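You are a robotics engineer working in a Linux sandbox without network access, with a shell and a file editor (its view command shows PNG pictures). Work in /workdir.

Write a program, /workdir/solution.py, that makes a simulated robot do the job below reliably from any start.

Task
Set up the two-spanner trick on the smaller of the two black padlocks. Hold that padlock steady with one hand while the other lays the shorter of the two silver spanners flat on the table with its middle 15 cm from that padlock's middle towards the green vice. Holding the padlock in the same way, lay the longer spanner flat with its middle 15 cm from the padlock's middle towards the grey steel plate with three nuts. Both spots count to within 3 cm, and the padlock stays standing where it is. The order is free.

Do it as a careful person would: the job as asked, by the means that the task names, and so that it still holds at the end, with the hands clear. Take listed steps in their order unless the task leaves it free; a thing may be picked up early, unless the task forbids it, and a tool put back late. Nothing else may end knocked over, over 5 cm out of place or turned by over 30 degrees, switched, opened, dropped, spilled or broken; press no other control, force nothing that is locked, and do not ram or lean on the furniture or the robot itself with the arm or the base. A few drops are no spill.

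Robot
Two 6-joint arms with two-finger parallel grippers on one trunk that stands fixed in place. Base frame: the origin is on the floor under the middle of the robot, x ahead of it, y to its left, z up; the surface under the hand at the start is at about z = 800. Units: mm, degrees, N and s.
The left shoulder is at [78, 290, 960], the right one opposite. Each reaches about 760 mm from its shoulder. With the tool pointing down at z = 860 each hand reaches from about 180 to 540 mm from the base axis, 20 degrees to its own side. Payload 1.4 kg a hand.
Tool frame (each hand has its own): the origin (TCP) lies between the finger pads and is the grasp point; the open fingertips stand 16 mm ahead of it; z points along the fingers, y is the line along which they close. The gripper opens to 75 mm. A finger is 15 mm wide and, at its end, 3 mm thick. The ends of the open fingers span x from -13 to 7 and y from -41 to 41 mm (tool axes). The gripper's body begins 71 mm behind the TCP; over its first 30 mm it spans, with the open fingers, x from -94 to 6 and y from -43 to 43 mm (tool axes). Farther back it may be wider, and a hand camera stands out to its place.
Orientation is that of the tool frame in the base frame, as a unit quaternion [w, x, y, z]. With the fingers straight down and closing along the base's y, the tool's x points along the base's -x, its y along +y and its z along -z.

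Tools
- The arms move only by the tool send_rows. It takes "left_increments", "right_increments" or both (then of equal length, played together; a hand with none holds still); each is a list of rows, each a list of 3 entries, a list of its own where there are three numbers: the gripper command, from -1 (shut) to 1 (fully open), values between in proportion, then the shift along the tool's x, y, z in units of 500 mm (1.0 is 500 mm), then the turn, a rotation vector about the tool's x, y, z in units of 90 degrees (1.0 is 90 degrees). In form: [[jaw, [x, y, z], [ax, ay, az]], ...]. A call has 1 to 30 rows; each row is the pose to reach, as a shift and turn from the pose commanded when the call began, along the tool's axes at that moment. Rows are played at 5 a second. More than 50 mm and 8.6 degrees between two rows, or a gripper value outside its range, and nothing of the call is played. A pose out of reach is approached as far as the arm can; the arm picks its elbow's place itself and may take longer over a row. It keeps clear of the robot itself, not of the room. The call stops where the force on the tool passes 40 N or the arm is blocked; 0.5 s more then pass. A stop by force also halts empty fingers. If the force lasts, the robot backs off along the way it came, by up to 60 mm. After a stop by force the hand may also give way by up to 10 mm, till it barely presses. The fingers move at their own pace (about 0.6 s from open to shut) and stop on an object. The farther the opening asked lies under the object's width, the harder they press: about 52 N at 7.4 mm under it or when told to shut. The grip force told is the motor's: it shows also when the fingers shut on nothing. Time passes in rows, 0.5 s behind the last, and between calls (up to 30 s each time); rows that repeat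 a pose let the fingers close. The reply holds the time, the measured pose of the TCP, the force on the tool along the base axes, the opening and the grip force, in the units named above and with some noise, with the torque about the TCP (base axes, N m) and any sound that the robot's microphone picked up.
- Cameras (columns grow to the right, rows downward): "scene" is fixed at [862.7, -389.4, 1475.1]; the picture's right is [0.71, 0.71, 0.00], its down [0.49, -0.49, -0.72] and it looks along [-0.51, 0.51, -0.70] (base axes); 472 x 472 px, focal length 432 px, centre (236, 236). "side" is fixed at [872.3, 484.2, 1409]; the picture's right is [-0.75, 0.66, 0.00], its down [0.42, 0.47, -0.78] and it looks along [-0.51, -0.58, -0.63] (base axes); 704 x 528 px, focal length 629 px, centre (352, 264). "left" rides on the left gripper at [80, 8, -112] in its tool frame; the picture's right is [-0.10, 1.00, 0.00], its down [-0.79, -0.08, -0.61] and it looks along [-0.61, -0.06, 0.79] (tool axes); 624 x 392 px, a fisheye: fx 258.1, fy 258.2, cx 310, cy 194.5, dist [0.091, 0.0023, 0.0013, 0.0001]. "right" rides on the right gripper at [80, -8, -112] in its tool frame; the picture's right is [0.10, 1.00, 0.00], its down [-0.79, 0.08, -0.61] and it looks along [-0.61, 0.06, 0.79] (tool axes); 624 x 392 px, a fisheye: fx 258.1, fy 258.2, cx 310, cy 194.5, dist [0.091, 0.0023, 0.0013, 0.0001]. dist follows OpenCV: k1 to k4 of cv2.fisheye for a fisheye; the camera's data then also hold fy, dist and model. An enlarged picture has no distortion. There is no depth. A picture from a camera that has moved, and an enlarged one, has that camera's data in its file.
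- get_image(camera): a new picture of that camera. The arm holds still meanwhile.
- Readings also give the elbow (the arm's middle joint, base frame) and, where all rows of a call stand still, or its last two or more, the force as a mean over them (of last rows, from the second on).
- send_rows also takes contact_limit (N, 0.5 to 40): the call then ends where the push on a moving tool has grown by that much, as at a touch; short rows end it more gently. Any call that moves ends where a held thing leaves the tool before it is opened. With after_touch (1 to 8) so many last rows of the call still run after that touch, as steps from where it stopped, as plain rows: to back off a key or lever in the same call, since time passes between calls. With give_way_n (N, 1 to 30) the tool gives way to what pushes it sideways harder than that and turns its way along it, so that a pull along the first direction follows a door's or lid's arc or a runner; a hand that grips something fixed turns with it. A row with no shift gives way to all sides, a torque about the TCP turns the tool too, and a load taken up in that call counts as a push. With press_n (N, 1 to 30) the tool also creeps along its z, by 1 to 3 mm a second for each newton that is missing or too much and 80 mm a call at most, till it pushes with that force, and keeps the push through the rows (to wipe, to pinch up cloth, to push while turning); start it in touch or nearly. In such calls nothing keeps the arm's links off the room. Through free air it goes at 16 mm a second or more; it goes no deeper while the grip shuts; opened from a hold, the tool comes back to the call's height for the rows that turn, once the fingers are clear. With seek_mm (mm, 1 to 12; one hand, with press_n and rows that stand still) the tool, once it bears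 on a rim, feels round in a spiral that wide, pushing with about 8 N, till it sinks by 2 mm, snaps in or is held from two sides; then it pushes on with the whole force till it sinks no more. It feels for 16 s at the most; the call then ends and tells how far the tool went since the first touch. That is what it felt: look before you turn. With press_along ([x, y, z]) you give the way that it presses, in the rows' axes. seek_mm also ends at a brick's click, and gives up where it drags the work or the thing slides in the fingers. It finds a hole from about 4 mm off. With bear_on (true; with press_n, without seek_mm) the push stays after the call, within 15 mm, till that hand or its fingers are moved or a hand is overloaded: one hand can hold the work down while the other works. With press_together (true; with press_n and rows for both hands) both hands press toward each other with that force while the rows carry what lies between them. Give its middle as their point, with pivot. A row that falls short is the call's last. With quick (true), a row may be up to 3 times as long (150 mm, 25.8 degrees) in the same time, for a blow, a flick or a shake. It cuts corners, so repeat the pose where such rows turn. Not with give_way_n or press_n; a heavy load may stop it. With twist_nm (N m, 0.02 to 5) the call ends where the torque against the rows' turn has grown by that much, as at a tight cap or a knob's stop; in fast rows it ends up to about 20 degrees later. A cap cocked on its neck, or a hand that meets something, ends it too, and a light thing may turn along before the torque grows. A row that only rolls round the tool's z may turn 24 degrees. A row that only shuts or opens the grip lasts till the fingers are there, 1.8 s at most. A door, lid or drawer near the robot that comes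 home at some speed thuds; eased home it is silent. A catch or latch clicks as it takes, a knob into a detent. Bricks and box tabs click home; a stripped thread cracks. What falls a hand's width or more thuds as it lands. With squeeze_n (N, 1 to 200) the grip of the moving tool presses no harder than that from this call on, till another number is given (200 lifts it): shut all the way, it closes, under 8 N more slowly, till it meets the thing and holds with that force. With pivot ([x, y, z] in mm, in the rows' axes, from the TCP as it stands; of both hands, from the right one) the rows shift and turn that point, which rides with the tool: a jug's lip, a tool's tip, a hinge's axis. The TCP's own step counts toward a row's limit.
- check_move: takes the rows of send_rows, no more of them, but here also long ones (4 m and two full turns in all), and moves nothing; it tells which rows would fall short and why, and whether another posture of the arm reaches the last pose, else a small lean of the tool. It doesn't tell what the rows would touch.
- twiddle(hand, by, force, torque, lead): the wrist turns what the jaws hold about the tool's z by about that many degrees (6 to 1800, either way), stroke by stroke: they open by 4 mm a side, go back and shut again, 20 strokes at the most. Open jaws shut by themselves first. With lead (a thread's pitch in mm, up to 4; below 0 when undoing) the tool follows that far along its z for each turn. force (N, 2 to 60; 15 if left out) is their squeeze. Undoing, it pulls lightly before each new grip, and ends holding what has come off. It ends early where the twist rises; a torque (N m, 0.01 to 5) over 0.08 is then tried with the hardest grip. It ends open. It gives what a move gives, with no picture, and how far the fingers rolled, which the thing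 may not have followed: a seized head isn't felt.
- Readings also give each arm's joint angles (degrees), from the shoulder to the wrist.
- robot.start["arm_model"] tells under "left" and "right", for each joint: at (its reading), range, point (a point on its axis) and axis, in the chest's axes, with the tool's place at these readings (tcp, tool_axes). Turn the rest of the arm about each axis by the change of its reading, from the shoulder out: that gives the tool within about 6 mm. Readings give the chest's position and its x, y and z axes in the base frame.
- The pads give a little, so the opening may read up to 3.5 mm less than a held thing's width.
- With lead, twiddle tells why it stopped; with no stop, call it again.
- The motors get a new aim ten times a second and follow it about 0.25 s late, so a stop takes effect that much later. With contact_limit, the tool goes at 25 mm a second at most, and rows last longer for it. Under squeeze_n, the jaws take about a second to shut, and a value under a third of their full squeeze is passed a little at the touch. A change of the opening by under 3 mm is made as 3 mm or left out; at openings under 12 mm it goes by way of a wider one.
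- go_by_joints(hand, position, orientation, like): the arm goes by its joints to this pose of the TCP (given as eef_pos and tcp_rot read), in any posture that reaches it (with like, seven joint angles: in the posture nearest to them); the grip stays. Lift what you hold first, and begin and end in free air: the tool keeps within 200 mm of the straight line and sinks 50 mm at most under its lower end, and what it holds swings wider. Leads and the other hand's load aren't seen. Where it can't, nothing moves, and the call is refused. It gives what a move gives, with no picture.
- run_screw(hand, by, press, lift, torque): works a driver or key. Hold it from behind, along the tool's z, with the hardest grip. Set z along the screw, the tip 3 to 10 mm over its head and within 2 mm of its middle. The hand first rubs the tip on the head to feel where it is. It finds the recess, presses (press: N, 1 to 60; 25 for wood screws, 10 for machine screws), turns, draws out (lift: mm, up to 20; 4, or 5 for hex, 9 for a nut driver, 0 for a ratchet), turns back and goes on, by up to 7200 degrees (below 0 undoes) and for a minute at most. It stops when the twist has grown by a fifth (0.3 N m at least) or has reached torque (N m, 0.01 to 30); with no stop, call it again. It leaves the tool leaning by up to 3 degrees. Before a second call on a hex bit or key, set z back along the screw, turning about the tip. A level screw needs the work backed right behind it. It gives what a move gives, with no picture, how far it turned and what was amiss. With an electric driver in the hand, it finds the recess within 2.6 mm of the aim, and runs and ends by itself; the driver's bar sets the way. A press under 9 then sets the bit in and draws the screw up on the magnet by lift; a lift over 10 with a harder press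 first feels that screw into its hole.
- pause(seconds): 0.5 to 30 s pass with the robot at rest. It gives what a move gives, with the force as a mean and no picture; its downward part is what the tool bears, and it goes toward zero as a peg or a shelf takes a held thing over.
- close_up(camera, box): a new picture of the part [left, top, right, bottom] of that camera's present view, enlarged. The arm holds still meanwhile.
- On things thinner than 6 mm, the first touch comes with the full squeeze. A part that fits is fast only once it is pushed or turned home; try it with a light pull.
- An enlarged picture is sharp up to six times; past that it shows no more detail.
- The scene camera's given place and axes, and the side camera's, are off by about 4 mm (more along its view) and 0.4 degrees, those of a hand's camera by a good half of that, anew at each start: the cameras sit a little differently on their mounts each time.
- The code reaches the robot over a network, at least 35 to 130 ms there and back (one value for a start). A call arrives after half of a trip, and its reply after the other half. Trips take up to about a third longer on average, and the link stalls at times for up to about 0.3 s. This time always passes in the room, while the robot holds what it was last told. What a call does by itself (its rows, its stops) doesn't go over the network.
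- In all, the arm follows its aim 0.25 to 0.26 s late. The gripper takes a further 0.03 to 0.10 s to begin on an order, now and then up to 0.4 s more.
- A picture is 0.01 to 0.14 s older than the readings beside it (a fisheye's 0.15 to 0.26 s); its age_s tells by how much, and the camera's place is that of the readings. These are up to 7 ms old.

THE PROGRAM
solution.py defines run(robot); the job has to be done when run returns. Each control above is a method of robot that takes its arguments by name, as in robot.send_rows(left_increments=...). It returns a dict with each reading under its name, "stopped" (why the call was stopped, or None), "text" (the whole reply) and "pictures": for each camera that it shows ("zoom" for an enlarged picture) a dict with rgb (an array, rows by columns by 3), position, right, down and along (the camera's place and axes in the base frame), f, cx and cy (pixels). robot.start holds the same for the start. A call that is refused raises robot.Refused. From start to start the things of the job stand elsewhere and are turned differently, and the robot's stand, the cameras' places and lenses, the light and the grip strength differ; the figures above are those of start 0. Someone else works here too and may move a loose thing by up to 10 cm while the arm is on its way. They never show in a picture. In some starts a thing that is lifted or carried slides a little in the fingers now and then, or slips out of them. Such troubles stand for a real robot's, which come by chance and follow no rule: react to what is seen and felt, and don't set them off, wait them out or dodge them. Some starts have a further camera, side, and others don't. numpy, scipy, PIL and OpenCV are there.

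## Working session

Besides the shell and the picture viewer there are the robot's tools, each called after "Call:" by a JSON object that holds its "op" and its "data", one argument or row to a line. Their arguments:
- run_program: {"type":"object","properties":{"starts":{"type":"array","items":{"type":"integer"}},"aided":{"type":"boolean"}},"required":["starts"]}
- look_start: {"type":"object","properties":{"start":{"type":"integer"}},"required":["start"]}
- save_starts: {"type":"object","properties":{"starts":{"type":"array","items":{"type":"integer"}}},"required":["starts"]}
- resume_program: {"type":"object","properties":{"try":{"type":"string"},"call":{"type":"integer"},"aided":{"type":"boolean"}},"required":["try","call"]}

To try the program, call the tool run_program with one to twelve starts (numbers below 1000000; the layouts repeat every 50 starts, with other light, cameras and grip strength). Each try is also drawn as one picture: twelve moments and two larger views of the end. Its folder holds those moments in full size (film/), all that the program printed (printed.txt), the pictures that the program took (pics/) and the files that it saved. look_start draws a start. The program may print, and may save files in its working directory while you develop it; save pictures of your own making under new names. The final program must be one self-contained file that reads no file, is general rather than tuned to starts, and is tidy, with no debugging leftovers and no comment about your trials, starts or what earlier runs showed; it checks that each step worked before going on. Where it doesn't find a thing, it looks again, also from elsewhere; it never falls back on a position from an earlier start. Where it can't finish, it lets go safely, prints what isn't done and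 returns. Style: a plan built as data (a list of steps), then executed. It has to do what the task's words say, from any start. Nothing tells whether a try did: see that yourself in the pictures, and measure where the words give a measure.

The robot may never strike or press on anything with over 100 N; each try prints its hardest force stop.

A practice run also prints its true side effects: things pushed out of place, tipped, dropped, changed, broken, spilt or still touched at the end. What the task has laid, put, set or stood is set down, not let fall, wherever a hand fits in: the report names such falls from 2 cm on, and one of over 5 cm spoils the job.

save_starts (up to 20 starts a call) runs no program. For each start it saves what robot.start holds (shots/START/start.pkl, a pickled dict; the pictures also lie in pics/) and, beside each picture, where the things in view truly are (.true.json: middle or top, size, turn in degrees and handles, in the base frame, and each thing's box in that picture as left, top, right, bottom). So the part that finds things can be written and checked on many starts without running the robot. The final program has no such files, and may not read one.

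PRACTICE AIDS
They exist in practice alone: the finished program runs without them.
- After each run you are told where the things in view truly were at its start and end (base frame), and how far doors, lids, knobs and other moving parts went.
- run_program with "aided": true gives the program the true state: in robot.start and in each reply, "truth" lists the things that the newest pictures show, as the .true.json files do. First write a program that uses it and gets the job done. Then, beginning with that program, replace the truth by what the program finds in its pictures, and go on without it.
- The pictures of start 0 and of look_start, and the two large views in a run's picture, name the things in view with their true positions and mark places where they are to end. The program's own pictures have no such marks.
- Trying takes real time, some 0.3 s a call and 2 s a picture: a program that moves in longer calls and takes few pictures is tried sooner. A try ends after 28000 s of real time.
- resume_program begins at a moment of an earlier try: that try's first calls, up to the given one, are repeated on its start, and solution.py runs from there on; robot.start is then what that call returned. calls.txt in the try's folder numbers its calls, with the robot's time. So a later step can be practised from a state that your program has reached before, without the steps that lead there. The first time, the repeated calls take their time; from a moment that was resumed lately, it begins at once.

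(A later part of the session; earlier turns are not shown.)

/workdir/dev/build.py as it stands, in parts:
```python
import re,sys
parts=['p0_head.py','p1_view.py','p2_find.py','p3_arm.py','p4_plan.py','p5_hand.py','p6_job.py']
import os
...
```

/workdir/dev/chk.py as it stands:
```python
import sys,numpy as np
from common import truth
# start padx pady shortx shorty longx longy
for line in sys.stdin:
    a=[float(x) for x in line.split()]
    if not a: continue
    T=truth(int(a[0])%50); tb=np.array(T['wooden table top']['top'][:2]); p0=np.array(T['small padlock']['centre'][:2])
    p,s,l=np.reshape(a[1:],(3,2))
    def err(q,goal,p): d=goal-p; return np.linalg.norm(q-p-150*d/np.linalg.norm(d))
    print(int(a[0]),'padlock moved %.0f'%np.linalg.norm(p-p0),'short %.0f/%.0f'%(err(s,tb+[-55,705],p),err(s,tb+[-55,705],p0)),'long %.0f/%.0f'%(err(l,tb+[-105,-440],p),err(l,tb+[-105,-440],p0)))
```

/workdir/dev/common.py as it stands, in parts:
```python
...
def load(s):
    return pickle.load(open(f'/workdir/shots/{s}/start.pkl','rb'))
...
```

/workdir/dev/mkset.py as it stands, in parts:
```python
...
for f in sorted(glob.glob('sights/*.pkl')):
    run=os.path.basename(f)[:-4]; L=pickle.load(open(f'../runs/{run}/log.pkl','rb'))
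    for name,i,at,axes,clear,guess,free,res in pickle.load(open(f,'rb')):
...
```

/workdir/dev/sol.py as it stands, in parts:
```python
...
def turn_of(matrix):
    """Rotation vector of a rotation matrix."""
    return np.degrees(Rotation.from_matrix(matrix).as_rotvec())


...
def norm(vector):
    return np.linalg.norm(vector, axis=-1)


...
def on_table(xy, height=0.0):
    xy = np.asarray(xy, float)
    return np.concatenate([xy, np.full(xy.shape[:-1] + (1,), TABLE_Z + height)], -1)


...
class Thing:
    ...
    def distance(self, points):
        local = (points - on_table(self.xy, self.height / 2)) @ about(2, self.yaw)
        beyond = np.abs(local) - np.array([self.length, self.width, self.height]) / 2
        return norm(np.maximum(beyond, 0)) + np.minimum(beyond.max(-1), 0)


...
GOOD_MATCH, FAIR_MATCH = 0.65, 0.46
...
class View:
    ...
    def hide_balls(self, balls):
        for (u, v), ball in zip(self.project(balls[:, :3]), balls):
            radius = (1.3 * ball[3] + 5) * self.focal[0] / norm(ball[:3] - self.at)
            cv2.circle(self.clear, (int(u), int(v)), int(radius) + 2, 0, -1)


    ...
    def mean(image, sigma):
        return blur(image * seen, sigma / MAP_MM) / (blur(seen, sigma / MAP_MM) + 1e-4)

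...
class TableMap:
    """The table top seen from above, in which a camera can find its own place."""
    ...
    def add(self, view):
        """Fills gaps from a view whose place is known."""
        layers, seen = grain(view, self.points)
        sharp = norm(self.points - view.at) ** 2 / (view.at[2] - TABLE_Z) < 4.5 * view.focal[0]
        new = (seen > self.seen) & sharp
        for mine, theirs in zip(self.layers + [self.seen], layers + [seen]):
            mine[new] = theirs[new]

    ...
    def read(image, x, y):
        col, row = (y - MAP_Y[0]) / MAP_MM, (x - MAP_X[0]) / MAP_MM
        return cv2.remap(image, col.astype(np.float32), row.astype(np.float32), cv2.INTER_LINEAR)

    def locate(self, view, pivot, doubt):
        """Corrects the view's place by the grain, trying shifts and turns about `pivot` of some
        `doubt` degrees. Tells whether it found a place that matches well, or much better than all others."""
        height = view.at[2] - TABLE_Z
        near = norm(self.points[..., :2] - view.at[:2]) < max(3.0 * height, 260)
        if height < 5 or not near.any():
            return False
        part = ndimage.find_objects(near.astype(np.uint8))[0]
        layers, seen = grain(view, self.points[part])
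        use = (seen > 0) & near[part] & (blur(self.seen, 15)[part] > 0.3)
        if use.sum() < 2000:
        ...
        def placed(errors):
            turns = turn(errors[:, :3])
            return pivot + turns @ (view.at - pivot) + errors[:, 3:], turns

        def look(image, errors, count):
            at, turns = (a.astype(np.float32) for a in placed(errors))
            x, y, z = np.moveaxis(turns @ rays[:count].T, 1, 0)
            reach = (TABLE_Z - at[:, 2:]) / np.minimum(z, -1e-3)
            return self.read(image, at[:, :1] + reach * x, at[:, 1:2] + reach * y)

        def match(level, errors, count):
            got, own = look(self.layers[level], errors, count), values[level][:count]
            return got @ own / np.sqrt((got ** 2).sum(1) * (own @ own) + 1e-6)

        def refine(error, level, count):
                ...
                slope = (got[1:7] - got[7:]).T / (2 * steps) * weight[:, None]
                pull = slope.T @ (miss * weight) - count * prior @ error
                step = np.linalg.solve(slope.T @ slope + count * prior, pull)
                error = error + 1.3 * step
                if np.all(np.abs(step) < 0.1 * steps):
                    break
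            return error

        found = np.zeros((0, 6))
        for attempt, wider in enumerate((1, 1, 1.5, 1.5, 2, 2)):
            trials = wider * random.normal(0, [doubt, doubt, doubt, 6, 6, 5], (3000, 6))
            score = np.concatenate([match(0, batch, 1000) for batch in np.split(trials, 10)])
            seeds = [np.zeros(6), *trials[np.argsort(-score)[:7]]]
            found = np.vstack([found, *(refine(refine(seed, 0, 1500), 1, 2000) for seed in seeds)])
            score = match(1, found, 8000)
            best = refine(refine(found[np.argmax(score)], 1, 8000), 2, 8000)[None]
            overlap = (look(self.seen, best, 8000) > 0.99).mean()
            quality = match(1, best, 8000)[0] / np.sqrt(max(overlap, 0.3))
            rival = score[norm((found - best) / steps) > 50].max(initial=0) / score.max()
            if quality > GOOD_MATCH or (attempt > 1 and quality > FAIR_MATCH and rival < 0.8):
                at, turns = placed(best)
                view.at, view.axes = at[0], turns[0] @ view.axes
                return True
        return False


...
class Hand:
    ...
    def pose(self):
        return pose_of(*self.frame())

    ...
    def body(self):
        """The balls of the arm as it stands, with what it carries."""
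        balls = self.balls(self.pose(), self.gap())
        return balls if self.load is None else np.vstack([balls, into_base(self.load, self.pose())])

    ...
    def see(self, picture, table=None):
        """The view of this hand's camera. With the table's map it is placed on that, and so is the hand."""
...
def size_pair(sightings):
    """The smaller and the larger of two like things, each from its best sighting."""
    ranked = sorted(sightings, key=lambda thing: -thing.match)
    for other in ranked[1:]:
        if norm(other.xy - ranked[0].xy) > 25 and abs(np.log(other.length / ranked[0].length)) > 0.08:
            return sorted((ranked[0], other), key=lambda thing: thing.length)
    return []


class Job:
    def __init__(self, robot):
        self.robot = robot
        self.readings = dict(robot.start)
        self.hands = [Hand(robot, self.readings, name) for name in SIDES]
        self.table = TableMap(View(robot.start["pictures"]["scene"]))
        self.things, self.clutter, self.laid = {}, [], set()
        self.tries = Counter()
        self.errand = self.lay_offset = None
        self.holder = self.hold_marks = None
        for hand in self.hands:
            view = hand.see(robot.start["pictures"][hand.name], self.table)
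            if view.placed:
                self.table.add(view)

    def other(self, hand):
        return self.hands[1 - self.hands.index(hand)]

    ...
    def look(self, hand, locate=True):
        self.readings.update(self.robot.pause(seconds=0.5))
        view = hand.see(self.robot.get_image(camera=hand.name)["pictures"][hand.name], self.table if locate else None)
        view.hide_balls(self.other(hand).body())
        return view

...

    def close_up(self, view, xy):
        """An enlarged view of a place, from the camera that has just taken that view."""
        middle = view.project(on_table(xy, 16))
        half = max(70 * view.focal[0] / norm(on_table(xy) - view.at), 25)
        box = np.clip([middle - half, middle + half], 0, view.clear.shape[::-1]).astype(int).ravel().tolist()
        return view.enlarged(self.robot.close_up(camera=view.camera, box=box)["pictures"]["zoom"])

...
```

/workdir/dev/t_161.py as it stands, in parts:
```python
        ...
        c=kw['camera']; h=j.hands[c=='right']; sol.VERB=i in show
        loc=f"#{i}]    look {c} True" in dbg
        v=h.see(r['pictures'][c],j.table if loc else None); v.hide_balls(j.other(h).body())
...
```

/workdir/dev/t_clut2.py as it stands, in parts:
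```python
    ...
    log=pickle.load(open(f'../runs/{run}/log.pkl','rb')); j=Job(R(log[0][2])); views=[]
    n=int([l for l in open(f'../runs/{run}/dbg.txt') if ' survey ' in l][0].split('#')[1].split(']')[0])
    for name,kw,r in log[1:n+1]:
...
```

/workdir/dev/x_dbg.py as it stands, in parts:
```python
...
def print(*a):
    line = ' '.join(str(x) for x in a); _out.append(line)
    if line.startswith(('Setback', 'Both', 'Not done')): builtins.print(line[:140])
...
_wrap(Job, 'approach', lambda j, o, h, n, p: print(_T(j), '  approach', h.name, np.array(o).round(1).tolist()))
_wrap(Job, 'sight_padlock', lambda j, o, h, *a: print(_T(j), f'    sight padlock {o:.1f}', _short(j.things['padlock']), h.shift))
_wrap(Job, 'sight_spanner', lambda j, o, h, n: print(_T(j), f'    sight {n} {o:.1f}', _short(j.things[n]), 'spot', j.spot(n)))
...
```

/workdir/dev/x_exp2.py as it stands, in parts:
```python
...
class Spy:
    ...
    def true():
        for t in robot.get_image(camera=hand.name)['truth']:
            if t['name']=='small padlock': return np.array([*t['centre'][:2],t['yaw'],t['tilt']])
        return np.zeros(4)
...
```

```bash
cd /workdir/dev; mkdir -p bak4; cp p*.py bak4/; cp sol.py sol_old.py
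python3 - <<'E'
s=open('p1_view.py').read()
old=s[s.index("        found = np.zeros((0, 6))"):s.index("                at, turns = placed(best)")]
new='''        found, best = np.zeros((0, 6)), np.zeros((1, 6))
        for attempt, wider in enumerate((1, 1, 1.5, 1.5, 2, 2, 2, 1)):
            trials = wider * random.normal(0, [doubt, doubt, doubt, 6, 6, 5], (3000, 6))
            if attempt:
                trials = np.vstack([trials, random.normal(best, [1, 0.7, 0.7, 4, 6, 4], (1500, 6))])
            score = np.concatenate([match(0, batch, 1000) for batch in np.split(trials, 15)])
            seeds = [best[0], *trials[np.argsort(-score)[:7]]]
            found = np.vstack([found, *(refine(refine(seed, 0, 1500), 1, 2000) for seed in seeds)])
            score = match(1, found, 8000)
            before, best = best, refine(refine(found[np.argmax(score)], 1, 8000), 2, 8000)[None]
            overlap = (look(self.seen, best, 8000) > 0.99).mean()
            quality = match(1, best, 8000)[0] / np.sqrt(max(overlap, 0.3))
            rival = score[norm((found - best) / steps) > 50].max(initial=0) / score.max()
            enough = FAIR_MATCH if attempt > 1 and rival < 0.8 else GOOD_MATCH
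            if attempt and norm((best - before) / steps) < 8 and quality > enough:
'''
s=s.replace(old,new)
s=s.replace("Tells whether it found a place that matches well, or much better than all others.","Tells whether it settled on a place that matches well, or much better than all others.")
open('p1_view.py','w').write(s)
s=open('p6_job.py').read()
s=s.replace("if norm(other.xy - ranked[0].xy) > 25 and abs(","if ranked[0].distance(on_table(other.xy)) > 20 and abs(")
open('p6_job.py','w').write(s)
E
cat build.py; python3 build.py x_dbg.py; awk 'length>120' sol.py
cat > t_relo.py <<'E'
from common import *
import sol
from sol import *
import sys,inspect,textwrap,re,time
np.set_printoptions(precision=1,suppress=True,linewidth=200)
src=textwrap.dedent(inspect.getsource(TableMap.locate))
src=src.replace("        if attempt and norm","        sol.LAST=(attempt,quality,rival)\n        if attempt and norm")
sol.sol=sol
exec(src,sol.__dict__); TableMap.locate=sol.locate
class R: 
    def __init__(s,d): s.start=d
for run in sys.argv[1:]:
    log=pickle.load(open(f'../runs/{run}/log.pkl','rb')); j=Job(R(log[0][2]))
    lines=open(f'../runs/{run}/dbg.txt').read().split('\n')
    for i,(name,kw,r) in enumerate(log[1:],1):
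        if name!='close_up': j.readings.update(r)
        if name=='get_image' and kw['camera']!='scene':
            c=kw['camera']; h=j.hands[c=='right']
            k=[n for n,l in enumerate(lines) if f"#{i}]    look {c}" in l]
            if not k: continue
            l=lines[k[0]]
            old=[np.array(x.split(),float) for x in re.findall(r'\[([-\d\. ]+)\]',l)]
            was='True' in l
            if not was and 'sight padlock' in lines[k[0]+1] and old[2][2]<885: continue
            sol.LAST=(-1,0,0); t=time.process_time()
            v=h.see(r['pictures'][c],j.table); v.hide_balls(j.other(h).body()); t=time.process_time()-t
            if v.placed and h.pose()[2]>990: j.table.add(v)
            print(run,i,c,was,v.placed,'att %d q %.2f r %.2f'%sol.LAST,'dang %.2f dsh %.1f'%(norm(turn_of(h.slant)-old[0]),norm(h.shift-old[1])),'z %.0f t %.1f'%(old[2][2],t),flush=True)
E
cd ../runs; A=$(ls -d 017_*); B=$(ls -d 016_*); cd ../dev; export OMP_NUM_THREADS=1 OPENBLAS_NUM_THREADS=1; (timeout 570 python3 t_relo.py $A > rp1.txt 2>&1 &  timeout 570 python3 t_relo.py $B > rp2.txt 2>&1; wait); wc -l rp1.txt rp2.txt; tail -3 rp1.txt
```

```text
import re,sys
parts=['p0_head.py','p1_view.py','p2_find.py','p3_arm.py','p4_plan.py','p5_hand.py','p6_job.py']
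import os
src='\n\n'.join(open('/workdir/dev/'+p).read().strip('\n')+'\n' for p in parts if os.path.exists('/workdir/dev/'+p))
open('/workdir/dev/sol.py','w').write(src)
if len(sys.argv)>1:
    extra='' if sys.argv[1]=='final' else '\n\n'+open('/workdir/dev/'+sys.argv[1]).read()
    open('/workdir/solution.py','w').write(src+extra)
  228 rp1.txt
  323 rp2.txt
  551 total
017_start349 135 right True True att 1 q 0.87 r 0.00 dang 0.08 dsh 0.1 z 886 t 0.4
017_start349 143 left True True att 1 q 0.90 r 0.00 dang 0.06 dsh 0.3 z 1010 t 0.6
017_start349 145 right True True att 1 q 0.93 r 0.00 dang 0.09 dsh 0.4 z 1007 t 0.5
```

```bash
cd /workdir/dev; cat rp1.txt rp2.txt | awk '$4!=$5 || $7>1 || $9<0.7 || $13>0.4 || $15>2.5' | head -70; cat rp1.txt rp2.txt | awk '{n++; t+=$19} END{print n,t/n}'
```

```text
017_start344 161 left True True att 2 q 0.87 r 0.61 dang 1.18 dsh 3.1 z 1028 t 1.1
016_start324 38 left True True att 1 q 0.69 r 0.00 dang 0.05 dsh 0.2 z 840 t 0.4
016_start324 158 left True True att 1 q 0.69 r 0.00 dang 0.05 dsh 0.2 z 830 t 0.8
016_start329 139 left True True att 1 q 0.89 r 0.75 dang 1.03 dsh 5.0 z 1026 t 0.8
551 0.589111
```

```bash
cd /workdir; ls runs/017_start344; cat runs/017_start344/printed.txt; python3 - <<'E'
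import json,glob
f=sorted(glob.glob('shots/0/pics/*scene*.true.json'))[0]
d=json.load(open(f)); 
for t in (d if isinstance(d,list) else d.get('things',d)): print(str(t)[:260])
E
cat runs/01[4-7]_*/printed.txt | sort | uniq -c | sort -rn
```

```text
calls.txt
dbg.txt
film
film.png
log.pkl
pics
printed.txt
solution.py
Setback: there is no clear way to lay the short spanner
Both spanners lie on their spots.
{'name': 'small padlock', 'centre': [663.0, 42.0, 816.0], 'size': [38.0, 15.0, 33.0], 'yaw': -90.0, 'tilt': 0, 'foot_top_z': [800.0, 833.0], 'box': [320, 314, 339, 338]}
{'name': 'seventeen millimetre spanner', 'centre': [494.0, 203.0, 803.0], 'size': [176.0, 35.0, 7.0], 'yaw': -90.0, 'tilt': 0, 'foot_top_z': [800.0, 807.0], 'box': [280, 218, 337, 262]}
{'name': 'wooden table top', 'top': [725.0, -50.0, 800.0], 'size': [1520.0, 830.0], 'yaw': -90.0}
{'name': 'nineteen millimetre spanner', 'centre': [432.0, -157.0, 804.0], 'size': [202.0, 40.0, 8.0], 'yaw': -90.0, 'tilt': 0, 'foot_top_z': [800.0, 808.0], 'box': [112, 286, 206, 357]}
{'name': 'small padlock shackle', 'centre': [663.0, 43.0, 844.0], 'handles': [[663.0, 42.0, 854.0]], 'moves': 'slides', 'axis': [0.0, 0.0, 1.0], 'now': 0.1, 'shut_open': [0.0, 8.0], 'box': [324, 309, 337, 325]}
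     46 Both spanners lie on their spots.
     11 Setback: the short spanner isn't where it was
      8 Setback: not found: short spanner, long spanner
      7 Setback: the spanner slipped out of the right hand
      7 Setback: the padlock isn't where it was
      6 Setback: the spanner slipped out of the left hand
      4 Setback: the short spanner is out of sight
      2 Setback: the long spanner isn't where it was
      1 Setback: there is no clear way to take and lay the spanner
      1 Setback: there is no clear way to lay the short spanner
      1 Setback: the short spanner has moved
      1 Setback: the long spanner is out of sight
      1 Setback: the long spanner has moved
      1 Setback: the left arm was stopped: stopped in row 2 (left hand): the force on the tool passed its limit at 40 N (the readings are from after
      1 Setback: the hand didn't get to the padlock
      1 Setback: the box must be [left, top, right, bottom]
      1 Not done: the short spanner isn't laid on its spot, the long spanner isn't laid on its spot
      1 Not done: the long spanner isn't laid on its spot
```

Call:
{"op": "run_program", "data": {
  "starts": [407,408,412,446,405,432,431,421,422,444,429,419]
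}}

```text
start 407: the program ran to its end; ended at 369 s after 178 calls; force stops 0; side effects: none; picture: runs/018_start407/film.png
truly, at the start (base frame, mm): small padlock middle [576.0, -208.0, 816.0], turned -90.0 degrees; seventeen millimetre spanner middle [345.0, 8.0, 803.0], turned -90.0 degrees; wooden table top top [725.0, -150.0, 800.0], turned -90.0 degrees; nineteen millimetre spanner middle [467.0, -414.0, 804.0], turned -90.0 degrees; small padlock shackle middle [576.0, -207.0, 844.0], slid to 0.1 (shut 0.0, open 8.0); large lock nut middle [620.0, -505.0, 813.0], turned -90.0 degrees
truly, at the end (base frame, mm): small padlock middle [573.0, -209.0, 816.0], turned -88.0 degrees; seventeen millimetre spanner middle [600.0, -63.0, 803.0], turned -37.0 degrees; wooden table top top [725.0, -150.0, 800.0], turned -90.0 degrees; nineteen millimetre spanner middle [595.0, -356.0, 804.0], turned -26.0 degrees; small padlock shackle middle [573.0, -208.0, 844.0], slid to 0.1 (shut 0.0, open 8.0); large lock nut middle [620.0, -505.0, 813.0], turned -90.0 degrees; blue padlock shackle middle [682.0, 229.0, 809.0], slid to 0.1 (shut 0.0, open 9.0)
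truly, parts that move: small padlock shackle slides from 0 (shut) to 8 (open) mm: 0.1 at the start, 0.1 to 0.1 on the way, 0.1 at the end; blue padlock shackle slides from 0 (shut) to 9 (open) mm: 0.1 at the start, 0.1 to 0.1 on the way, 0.1 at the end; big padlock shackle slides from 0 (shut) to 11 (open) mm: 0.1 at the start, 0.1 to 0.1 on the way, 0.1 at the end
Setback: the spanner slipped out of the right hand
Both spanners lie on their spots.

start 408: the program ran to its end; ended at 301 s after 141 calls; force stops 0; side effects: none; picture: runs/018_start408/film.png
truly, at the start (base frame, mm): small padlock middle [458.0, -288.0, 816.0], turned -90.0 degrees; seventeen millimetre spanner middle [367.0, -85.0, 803.0], turned -90.0 degrees; wooden table top top [675.0, -150.0, 800.0], turned -90.0 degrees; nineteen millimetre spanner middle [318.0, -475.0, 804.0], turned -90.0 degrees; small padlock shackle middle [458.0, -287.0, 844.0], slid to 0.1 (shut 0.0, open 8.0); large lock nut middle [570.0, -505.0, 813.0], turned -90.0 degrees; small lock nut middle [570.0, -590.0, 812.0], turned -90.0 degrees
truly, at the end (base frame, mm): small padlock middle [456.0, -289.0, 816.0], turned -91.0 degrees; seventeen millimetre spanner middle [486.0, -146.0, 803.0], turned -50.0 degrees; wooden table top top [675.0, -150.0, 800.0], turned -90.0 degrees; nineteen millimetre spanner middle [512.0, -430.0, 804.0], turned -2.0 degrees; small padlock shackle middle [456.0, -288.0, 844.0], slid to 0.1 (shut 0.0, open 8.0); large lock nut middle [570.0, -505.0, 813.0], turned -90.0 degrees; blue padlock shackle middle [632.0, 229.0, 809.0], slid to 0.1 (shut 0.0, open 9.0); blue padlock middle [662.0, 242.0, 809.0], turned -65.0 degrees; small lock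 nut middle [570.0, -590.0, 812.0], turned -90.0 degrees
truly, parts that move: small padlock shackle slides from 0 (shut) to 8 (open) mm: 0.1 at the start, 0.1 to 0.1 on the way, 0.1 at the end; blue padlock shackle slides from 0 (shut) to 9 (open) mm: 0.1 at the start, 0.1 to 0.1 on the way, 0.1 at the end; vice jaw slides from 0 (shut) to 80 (open) mm: -0 at the start, -0 to -0 on the way, -0 at the end; big padlock shackle slides from 0 (shut) to 11 (open) mm: 0.1 at the start, 0.1 to 0.1 on the way, 0.1 at the end
Both spanners lie on their spots.

start 412: the program ran to its end; ended at 297 s after 140 calls; force stops 0; side effects: none; picture: runs/018_start412/film.png
truly, at the start (base frame, mm): small padlock middle [553.0, -273.0, 816.0], turned -90.0 degrees; seventeen millimetre spanner middle [425.0, 204.0, 803.0], turned -90.0 degrees; wooden table top top [675.0, -150.0, 800.0], turned -90.0 degrees; nineteen millimetre spanner middle [436.0, -283.0, 804.0], turned -90.0 degrees; small padlock shackle middle [553.0, -272.0, 844.0], slid to 0.1 (shut 0.0, open 8.0); large lock nut middle [570.0, -505.0, 813.0], turned -90.0 degrees; small lock nut middle [570.0, -590.0, 812.0], turned -90.0 degrees; big padlock shackle middle [712.0, -384.0, 852.0], slid to 0.1 (shut 0.0, open 11.0)
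truly, at the end (base frame, mm): small padlock middle [555.0, -273.0, 816.0], turned -91.0 degrees; seventeen millimetre spanner middle [571.0, -133.0, 803.0], turned -41.0 degrees; wooden table top top [675.0, -150.0, 800.0], turned -90.0 degrees; nineteen millimetre spanner middle [556.0, -420.0, 804.0], turned -147.0 degrees; small padlock shackle middle [555.0, -272.0, 844.0], slid to 0.1 (shut 0.0, open 8.0); blue padlock shackle middle [632.0, 229.0, 809.0], slid to 0.1 (shut 0.0, open 9.0); large lock nut middle [570.0, -505.0, 813.0], turned -90.0 degrees; blue padlock middle [662.0, 242.0, 809.0], turned -65.0 degrees; blue padlock cylinder middle [670.0, 245.0, 809.0], turned to -0.0 degrees (shut 0.0, open 75.0); blue padlock key middle [681.0, 250.0, 809.0], turned -65.0 degrees
truly, parts that move: small padlock shackle slides from 0 (shut) to 8 (open) mm: 0.1 at the start, 0.1 to 0.1 on the way, 0.1 at the end; big padlock shackle slides from 0 (shut) to 11 (open) mm: 0.1 at the start, 0.1 to 0.1 on the way, 0.1 at the end; blue padlock shackle slides from 0 (shut) to 9 (open) mm: 0.1 at the start, 0.1 to 0.1 on the way, 0.1 at the end; blue padlock cylinder turns from 0 (shut) to 75 (open) degrees: -0 at the start, -0 to -0 on the way, -0 at the end
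Both spanners lie on their spots.

start 446: the program ran to its end; ended at 297 s after 146 calls; force stops 0; side effects: none; picture: runs/018_start446/film.png
truly, at the start (base frame, mm): small padlock middle [568.0, -216.0, 816.0], turned -90.0 degrees; seventeen millimetre spanner middle [352.0, 41.0, 803.0], turned -90.0 degrees; wooden table top top [675.0, -150.0, 800.0], turned -90.0 degrees; nineteen millimetre spanner middle [278.0, -350.0, 804.0], turned -90.0 degrees; small padlock shackle middle [568.0, -215.0, 844.0], slid to 0.1 (shut 0.0, open 8.0); large lock nut middle [570.0, -505.0, 813.0], turned -90.0 degrees; big padlock shackle middle [712.0, -384.0, 852.0], slid to 0.1 (shut 0.0, open 11.0); small lock nut middle [570.0, -590.0, 812.0], turned -90.0 degrees; big padlock middle [713.0, -385.0, 819.0], turned -82.0 degrees
truly, at the end (base frame, mm): small padlock middle [567.0, -215.0, 816.0], turned -91.0 degrees; seventeen millimetre spanner middle [579.0, -73.0, 803.0], turned -37.0 degrees; wooden table top top [675.0, -150.0, 800.0], turned -90.0 degrees; nineteen millimetre spanner middle [569.0, -363.0, 804.0], turned -46.0 degrees; small padlock shackle middle [567.0, -214.0, 844.0], slid to 0.1 (shut 0.0, open 8.0); blue padlock shackle middle [632.0, 229.0, 809.0], slid to 0.1 (shut 0.0, open 9.0); large lock nut middle [570.0, -505.0, 813.0], turned -90.0 degrees; blue padlock middle [662.0, 242.0, 809.0], turned -65.0 degrees; blue padlock key middle [681.0, 250.0, 809.0], turned -65.0 degrees; small lock nut middle [570.0, -590.0, 812.0], turned -90.0 degrees
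truly, parts that move: small padlock shackle slides from 0 (shut) to 8 (open) mm: 0.1 at the start, 0.1 to 0.1 on the way, 0.1 at the end; big padlock shackle slides from 0 (shut) to 11 (open) mm: 0.1 at the start, 0.1 to 0.1 on the way, 0.1 at the end; blue padlock shackle slides from 0 (shut) to 9 (open) mm: 0.1 at the start, 0.1 to 0.1 on the way, 0.1 at the end; vice jaw slides from 0 (shut) to 80 (open) mm: -0 at the start, -0 to -0 on the way, -0 at the end
Both spanners lie on their spots.

start 405: the program ran to its end; ended at 310 s after 153 calls; force stops 0; side effects: none; picture: runs/018_start405/film.png
truly, at the start (base frame, mm): small padlock middle [577.0, -28.0, 816.0], turned -90.0 degrees; seventeen millimetre spanner middle [534.0, 323.0, 803.0], turned -90.0 degrees; wooden table top top [675.0, -100.0, 800.0], turned -90.0 degrees; nineteen millimetre spanner middle [537.0, -109.0, 804.0], turned -90.0 degrees; small padlock shackle middle [577.0, -27.0, 844.0], slid to 0.1 (shut 0.0, open 8.0); blue padlock shackle middle [632.0, 279.0, 809.0], slid to 0.1 (shut 0.0, open 9.0); blue padlock middle [662.0, 292.0, 809.0], turned -65.0 degrees; large lock nut middle [570.0, -455.0, 813.0], turned -90.0 degrees
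truly, at the end (base frame, mm): small padlock middle [575.0, -27.0, 816.0], turned -90.0 degrees; seventeen millimetre spanner middle [597.0, 119.0, 803.0], turned -57.0 degrees; wooden table top top [675.0, -100.0, 800.0], turned -90.0 degrees; nineteen millimetre spanner middle [572.0, -178.0, 804.0], turned -111.0 degrees; large lock nut middle [570.0, -455.0, 813.0], turned -90.0 degrees; blue padlock shackle middle [632.0, 279.0, 809.0], slid to 0.1 (shut 0.0, open 9.0); small lock nut middle [570.0, -540.0, 812.0], turned -90.0 degrees; small padlock shackle middle [575.0, -27.0, 844.0], slid to 0.1 (shut 0.0, open 8.0); blue padlock middle [662.0, 292.0, 809.0], turned -65.0 degrees; blue padlock key middle [681.0, 300.0, 809.0], turned -65.0 degrees
truly, parts that move: small padlock shackle slides from 0 (shut) to 8 (open) mm: 0.1 at the start, 0.1 to 0.1 on the way, 0.1 at the end; blue padlock shackle slides from 0 (shut) to 9 (open) mm: 0.1 at the start, 0.1 to 0.1 on the way, 0.1 at the end; big padlock shackle slides from 0 (shut) to 11 (open) mm: 0.1 at the start, 0.1 to 0.1 on the way, 0.1 at the end; vice jaw slides from 0 (shut) to 80 (open) mm: -0 at the start, -0 to -0 on the way, -0 at the end; green padlock shackle slides from 0 (shut) to 8 (open) mm: 0.1 at the start, 0.1 to 0.1 on the way, 0.1 at the end; hasp turns from 0 (shut) to 175 (open) degrees: 0 at the start, 0 to 0 on the way, 0 at the end
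Setback: the spanner slipped out of the left hand
Both spanners lie on their spots.

start 432: the program ran to its end; ended at 254 s after 134 calls; force stops 0; side effects: none; picture: runs/018_start432/film.png
truly, at the start (base frame, mm): small padlock middle [613.0, -99.0, 816.0], turned -90.0 degrees; seventeen millimetre spanner middle [313.0, 63.0, 803.0], turned -90.0 degrees; wooden table top top [725.0, -150.0, 800.0], turned -90.0 degrees; nineteen millimetre spanner middle [406.0, -408.0, 804.0], turned -90.0 degrees; small padlock shackle middle [613.0, -98.0, 844.0], slid to 0.1 (shut 0.0, open 8.0); large lock nut middle [620.0, -505.0, 813.0], turned -90.0 degrees
truly, at the end (base frame, mm): small padlock middle [613.0, -96.0, 816.0], turned -90.0 degrees; seventeen millimetre spanner middle [633.0, 48.0, 803.0], turned -37.0 degrees; wooden table top top [725.0, -150.0, 800.0], turned -90.0 degrees; nineteen millimetre spanner middle [617.0, -244.0, 804.0], turned -29.0 degrees; small padlock shackle middle [613.0, -95.0, 844.0], slid to 0.1 (shut 0.0, open 8.0); large lock nut middle [620.0, -505.0, 813.0], turned -90.0 degrees; blue padlock shackle middle [682.0, 229.0, 809.0], slid to 0.1 (shut 0.0, open 9.0)
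truly, parts that move: small padlock shackle slides from 0 (shut) to 8 (open) mm: 0.1 at the start, 0.1 to 0.1 on the way, 0.1 at the end; blue padlock shackle slides from 0 (shut) to 9 (open) mm: 0.1 at the start, 0.1 to 0.1 on the way, 0.1 at the end; big padlock shackle slides from 0 (shut) to 11 (open) mm: 0.1 at the start, 0.1 to 0.1 on the way, 0.1 at the end
Both spanners lie on their spots.

start 431: the program ran to its end; ended at 445 s after 230 calls; force stops 0; side effects: none; picture: runs/018_start431/film.png
truly, at the start (base frame, mm): small padlock middle [701.0, 14.0, 816.0], turned -90.0 degrees; seventeen millimetre spanner middle [453.0, 205.0, 803.0], turned -90.0 degrees; wooden table top top [725.0, -100.0, 800.0], turned -90.0 degrees; nineteen millimetre spanner middle [492.0, -96.0, 804.0], turned -90.0 degrees; small padlock shackle middle [701.0, 15.0, 844.0], slid to 0.1 (shut 0.0, open 8.0); blue padlock shackle middle [682.0, 279.0, 809.0], slid to 0.1 (shut 0.0, open 9.0)
truly, at the end (base frame, mm): small padlock middle [701.0, 16.0, 816.0], turned -90.0 degrees; seventeen millimetre spanner middle [703.0, 158.0, 803.0], turned -16.0 degrees; wooden table top top [725.0, -100.0, 800.0], turned -90.0 degrees; nineteen millimetre spanner middle [684.0, -133.0, 804.0], turned -162.0 degrees; large lock nut middle [620.0, -455.0, 813.0], turned -90.0 degrees; blue padlock shackle middle [682.0, 279.0, 809.0], slid to 0.1 (shut 0.0, open 9.0)
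truly, parts that move: small padlock shackle slides from 0 (shut) to 8 (open) mm: 0.1 at the start, 0.1 to 0.1 on the way, 0.1 at the end; blue padlock shackle slides from 0 (shut) to 9 (open) mm: 0.1 at the start, 0.1 to 0.1 on the way, 0.1 at the end; big padlock shackle slides from 0 (shut) to 11 (open) mm: 0.1 at the start, 0.1 to 0.1 on the way, 0.1 at the end; vice jaw slides from 0 (shut) to 80 (open) mm: -0 at the start, -0 to -0 on the way, -0 at the end; green padlock shackle slides from 0 (shut) to 8 (open) mm: 0.1 at the start, 0.1 to 0.1 on the way, 0.1 at the end; hasp turns from 0 (shut) to 175 (open) degrees: 0 at the start, 0 to 0 on the way, 0 at the end
Setback: the short spanner has moved
Setback: the spanner slipped out of the left hand
Setback: the spanner slipped out of the right hand
Both spanners lie on their spots.

start 421: the program ran to its end; ended at 473 s after 238 calls; force stops 0; side effects: none; picture: runs/018_start421/film.png
truly, at the start (base frame, mm): small padlock middle [659.0, -4.0, 816.0], turned -90.0 degrees; seventeen millimetre spanner middle [496.0, 310.0, 803.0], turned -90.0 degrees; wooden table top top [725.0, -100.0, 800.0], turned -90.0 degrees; nineteen millimetre spanner middle [615.0, -106.0, 804.0], turned -90.0 degrees; small padlock shackle middle [659.0, -3.0, 844.0], slid to 0.1 (shut 0.0, open 8.0)
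truly, at the end (base frame, mm): small padlock middle [657.0, -4.0, 816.0], turned -90.0 degrees; seventeen millimetre spanner middle [666.0, 142.0, 803.0], turned -180.0 degrees; wooden table top top [725.0, -100.0, 800.0], turned -90.0 degrees; nineteen millimetre spanner middle [648.0, -154.0, 804.0], turned -149.0 degrees; large lock nut middle [620.0, -455.0, 813.0], turned -90.0 degrees; blue padlock shackle middle [682.0, 279.0, 809.0], slid to 0.1 (shut 0.0, open 9.0)
truly, parts that move: small padlock shackle slides from 0 (shut) to 8 (open) mm: 0.1 at the start, 0.1 to 0.1 on the way, 0.1 at the end; blue padlock shackle slides from 0 (shut) to 9 (open) mm: 0.1 at the start, 0.1 to 0.1 on the way, 0.1 at the end; big padlock shackle slides from 0 (shut) to 11 (open) mm: 0.1 at the start, 0.1 to 0.1 on the way, 0.1 at the end; vice jaw slides from 0 (shut) to 80 (open) mm: -0 at the start, -0 to -0 on the way, -0 at the end; green padlock shackle slides from 0 (shut) to 8 (open) mm: 0.1 at the start, 0.1 to 0.1 on the way, 0.1 at the end; hasp turns from 0 (shut) to 175 (open) degrees: 0 at the start, 0 to 0 on the way, 0 at the end
Setback: the short spanner isn't where it was
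Setback: the spanner slipped out of the left hand
Setback: the spanner slipped out of the left hand
Setback: the spanner slipped out of the right hand
Setback: the spanner slipped out of the right hand
Both spanners lie on their spots.

start 422: the program ran to its end; ended at 280 s after 147 calls; force stops 0; side effects: none; picture: runs/018_start422/film.png
truly, at the start (base frame, mm): small padlock middle [444.0, -96.0, 816.0], turned -90.0 degrees; seventeen millimetre spanner middle [401.0, 116.0, 803.0], turned -90.0 degrees; wooden table top top [675.0, -100.0, 800.0], turned -90.0 degrees; nineteen millimetre spanner middle [263.0, -358.0, 804.0], turned -90.0 degrees; small padlock shackle middle [444.0, -95.0, 844.0], slid to 0.1 (shut 0.0, open 8.0); large lock nut middle [570.0, -455.0, 813.0], turned -90.0 degrees; big padlock shackle middle [713.0, -334.0, 852.0], slid to 0.1 (shut 0.0, open 11.0); small lock nut middle [570.0, -540.0, 812.0], turned -90.0 degrees; big padlock middle [713.0, -335.0, 819.0], turned -82.0 degrees
truly, at the end (base frame, mm): small padlock middle [444.0, -97.0, 816.0], turned -90.0 degrees; seventeen millimetre spanner middle [475.0, 49.0, 803.0], turned -91.0 degrees; wooden table top top [675.0, -100.0, 800.0], turned -90.0 degrees; nineteen millimetre spanner middle [489.0, -239.0, 804.0], turned -24.0 degrees; small padlock shackle middle [444.0, -96.0, 844.0], slid to 0.1 (shut 0.0, open 8.0); large lock nut middle [570.0, -455.0, 813.0], turned -90.0 degrees; blue padlock shackle middle [632.0, 279.0, 809.0], slid to 0.1 (shut 0.0, open 9.0); small lock nut middle [570.0, -540.0, 812.0], turned -90.0 degrees; blue padlock middle [662.0, 292.0, 809.0], turned -65.0 degrees; blue padlock key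 middle [681.0, 300.0, 809.0], turned -65.0 degrees
truly, parts that move: small padlock shackle slides from 0 (shut) to 8 (open) mm: 0.1 at the start, 0.1 to 0.1 on the way, 0.1 at the end; big padlock shackle slides from 0 (shut) to 11 (open) mm: 0.1 at the start, 0.1 to 0.1 on the way, 0.1 at the end; blue padlock shackle slides from 0 (shut) to 9 (open) mm: 0.1 at the start, 0.1 to 0.1 on the way, 0.1 at the end
Setback: the short spanner isn't where it was
Both spanners lie on their spots.

start 444: the program ran to its end; ended at 322 s after 166 calls; force stops 0; side effects: none; picture: runs/018_start444/film.png
truly, at the start (base frame, mm): small padlock middle [613.0, -79.0, 816.0], turned -90.0 degrees; seventeen millimetre spanner middle [378.0, 87.0, 803.0], turned -90.0 degrees; wooden table top top [675.0, -150.0, 800.0], turned -90.0 degrees; nineteen millimetre spanner middle [418.0, -524.0, 804.0], turned -90.0 degrees; small padlock shackle middle [613.0, -78.0, 844.0], slid to 0.1 (shut 0.0, open 8.0); large lock nut middle [570.0, -505.0, 813.0], turned -90.0 degrees; blue padlock shackle middle [632.0, 229.0, 809.0], slid to 0.1 (shut 0.0, open 9.0); big padlock shackle middle [712.0, -384.0, 852.0], slid to 0.1 (shut 0.0, open 11.0)
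truly, at the end (base frame, mm): small padlock middle [612.0, -77.0, 816.0], turned -90.0 degrees; seventeen millimetre spanner middle [636.0, 63.0, 803.0], turned -41.0 degrees; wooden table top top [675.0, -150.0, 800.0], turned -90.0 degrees; nineteen millimetre spanner middle [599.0, -226.0, 804.0], turned -27.0 degrees; large lock nut middle [570.0, -505.0, 813.0], turned -90.0 degrees; blue padlock shackle middle [632.0, 229.0, 809.0], slid to 0.1 (shut 0.0, open 9.0); small padlock shackle middle [612.0, -76.0, 844.0], slid to 0.1 (shut 0.0, open 8.0); blue padlock middle [662.0, 242.0, 809.0], turned -65.0 degrees; small lock nut middle [570.0, -590.0, 812.0], turned -90.0 degrees
truly, parts that move: small padlock shackle slides from 0 (shut) to 8 (open) mm: 0.1 at the start, 0.1 to 0.1 on the way, 0.1 at the end; blue padlock shackle slides from 0 (shut) to 9 (open) mm: 0.1 at the start, 0.1 to 0.1 on the way, 0.1 at the end; big padlock shackle slides from 0 (shut) to 11 (open) mm: 0.1 at the start, 0.1 to 0.1 on the way, 0.1 at the end; green padlock shackle slides from 0 (shut) to 8 (open) mm: 0.1 at the start, 0.1 to 0.1 on the way, 0.1 at the end
Setback: the short spanner isn't where it was
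Both spanners lie on their spots.

start 429: the program ran to its end; ended at 317 s after 152 calls; force stops 0; side effects: none; picture: runs/018_start429/film.png
truly, at the start (base frame, mm): small padlock middle [447.0, -24.0, 816.0], turned -90.0 degrees; seventeen millimetre spanner middle [292.0, 153.0, 803.0], turned -90.0 degrees; wooden table top top [625.0, -100.0, 800.0], turned -90.0 degrees; nineteen millimetre spanner middle [381.0, -164.0, 804.0], turned -90.0 degrees; small padlock shackle middle [447.0, -23.0, 844.0], slid to 0.1 (shut 0.0, open 8.0)
truly, at the end (base frame, mm): small padlock middle [446.0, -25.0, 816.0], turned -91.0 degrees; seventeen millimetre spanner middle [472.0, 123.0, 803.0], turned -84.0 degrees; wooden table top top [625.0, -100.0, 800.0], turned -90.0 degrees; nineteen millimetre spanner middle [466.0, -173.0, 804.0], turned -105.0 degrees; small padlock shackle middle [446.0, -24.0, 844.0], slid to 0.1 (shut 0.0, open 8.0); large lock nut middle [520.0, -455.0, 813.0], turned -90.0 degrees; blue padlock shackle middle [582.0, 279.0, 809.0], slid to 0.1 (shut 0.0, open 9.0); blue padlock middle [612.0, 292.0, 809.0], turned -65.0 degrees; small lock nut middle [520.0, -540.0, 812.0], turned -90.0 degrees; blue padlock key middle [631.0, 300.0, 809.0], turned -65.0 degrees; big padlock shackle middle [663.0, -334.0, 852.0], slid to 0.1 (shut 0.0, open 11.0); big padlock middle [663.0, -335.0, 819.0], turned -82.0 degrees
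truly, parts that move: small padlock shackle slides from 0 (shut) to 8 (open) mm: 0.1 at the start, 0.1 to 0.1 on the way, 0.1 at the end; big padlock shackle slides from 0 (shut) to 11 (open) mm: 0.1 at the start, 0.1 to 0.1 on the way, 0.1 at the end; blue padlock shackle slides from 0 (shut) to 9 (open) mm: 0.1 at the start, 0.1 to 0.1 on the way, 0.1 at the end; vice jaw slides from 0 (shut) to 80 (open) mm: -0 at the start, -0 to -0 on the way, -0 at the end
Both spanners lie on their spots.

start 419: the program ran to its end; ended at 322 s after 168 calls; force stops 0; side effects: none; picture: runs/018_start419/film.png
truly, at the start (base frame, mm): small padlock middle [414.0, -109.0, 816.0], turned -90.0 degrees; seventeen millimetre spanner middle [361.0, -24.0, 803.0], turned -90.0 degrees; wooden table top top [675.0, -100.0, 800.0], turned -90.0 degrees; nineteen millimetre spanner middle [299.0, -489.0, 804.0], turned -90.0 degrees; small padlock shackle middle [414.0, -108.0, 844.0], slid to 0.1 (shut 0.0, open 8.0); large lock nut middle [570.0, -455.0, 813.0], turned -90.0 degrees; small lock nut middle [570.0, -540.0, 812.0], turned -90.0 degrees; big padlock shackle middle [713.0, -334.0, 852.0], slid to 0.1 (shut 0.0, open 11.0); wing nut middle [570.0, -625.0, 818.0], turned -90.0 degrees; big padlock middle [713.0, -335.0, 819.0], turned -82.0 degrees
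truly, at the end (base frame, mm): small padlock middle [414.0, -107.0, 816.0], turned -90.0 degrees; seventeen millimetre spanner middle [455.0, 36.0, 803.0], turned -89.0 degrees; wooden table top top [675.0, -100.0, 800.0], turned -90.0 degrees; nineteen millimetre spanner middle [466.0, -251.0, 804.0], turned -21.0 degrees; small padlock shackle middle [414.0, -107.0, 844.0], slid to 0.1 (shut 0.0, open 8.0); large lock nut middle [570.0, -455.0, 813.0], turned -90.0 degrees; blue padlock shackle middle [632.0, 279.0, 809.0], slid to 0.1 (shut 0.0, open 9.0); blue padlock middle [662.0, 292.0, 809.0], turned -65.0 degrees; small lock nut middle [570.0, -540.0, 812.0], turned -90.0 degrees
truly, parts that move: small padlock shackle slides from 0 (shut) to 8 (open) mm: 0.1 at the start, 0.1 to 0.1 on the way, 0.1 at the end; big padlock shackle slides from 0 (shut) to 11 (open) mm: 0.1 at the start, 0.1 to 0.1 on the way, 0.1 at the end; blue padlock shackle slides from 0 (shut) to 9 (open) mm: 0.1 at the start, 0.1 to 0.1 on the way, 0.1 at the end
Setback: the spanner slipped out of the right hand
Both spanners lie on their spots.
```

```bash
cd /workdir/dev; python3 chk.py <<'E'
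407 573 -209 600 -63 595 -356
408 456 -289 486 -146 512 -430
412 555 -273 571 -133 556 -420
446 567 -215 579 -73 569 -363
405 575 -27 597 119 572 -178
432 613 -96 633 48 617 -244
431 701 16 703 158 684 -133
421 657 -4 666 142 648 -154
422 444 -97 475 49 489 -239
444 612 -77 636 63 599 -226
429 446 -25 472 123 466 -173
419 414 -107 455 36 466 -251
E
grep -h NOTE ../runs/018_*/dbg.txt | cut -d' ' -f3- | sed 's/[0-9.-]\+/N/g' | sort | uniq -c | sort -rn | head -20
```

```text
407 padlock moved 3 short 9/7 long 4/2
408 padlock moved 2 short 4/5 long 3/2
412 padlock moved 2 short 10/11 long 7/6
446 padlock moved 1 short 8/7 long 2/3
405 padlock moved 2 short 12/10 long 2/3
432 padlock moved 3 short 9/7 long 3/5
431 padlock moved 2 short 13/11 long 5/5
421 padlock moved 2 short 7/6 long 1/0
422 padlock moved 1 short 6/6 long 5/4
444 padlock moved 2 short 24/23 long 1/3
429 padlock moved 1 short 3/4 long 1/2
419 padlock moved 2 short 1/1 long 3/1
      5 stopped in row N (right hand): the held thing left the tool; the commanded pose is now the measured one
      4 stopped in row N (left hand): the held thing left the tool; the commanded pose is now the measured one
```

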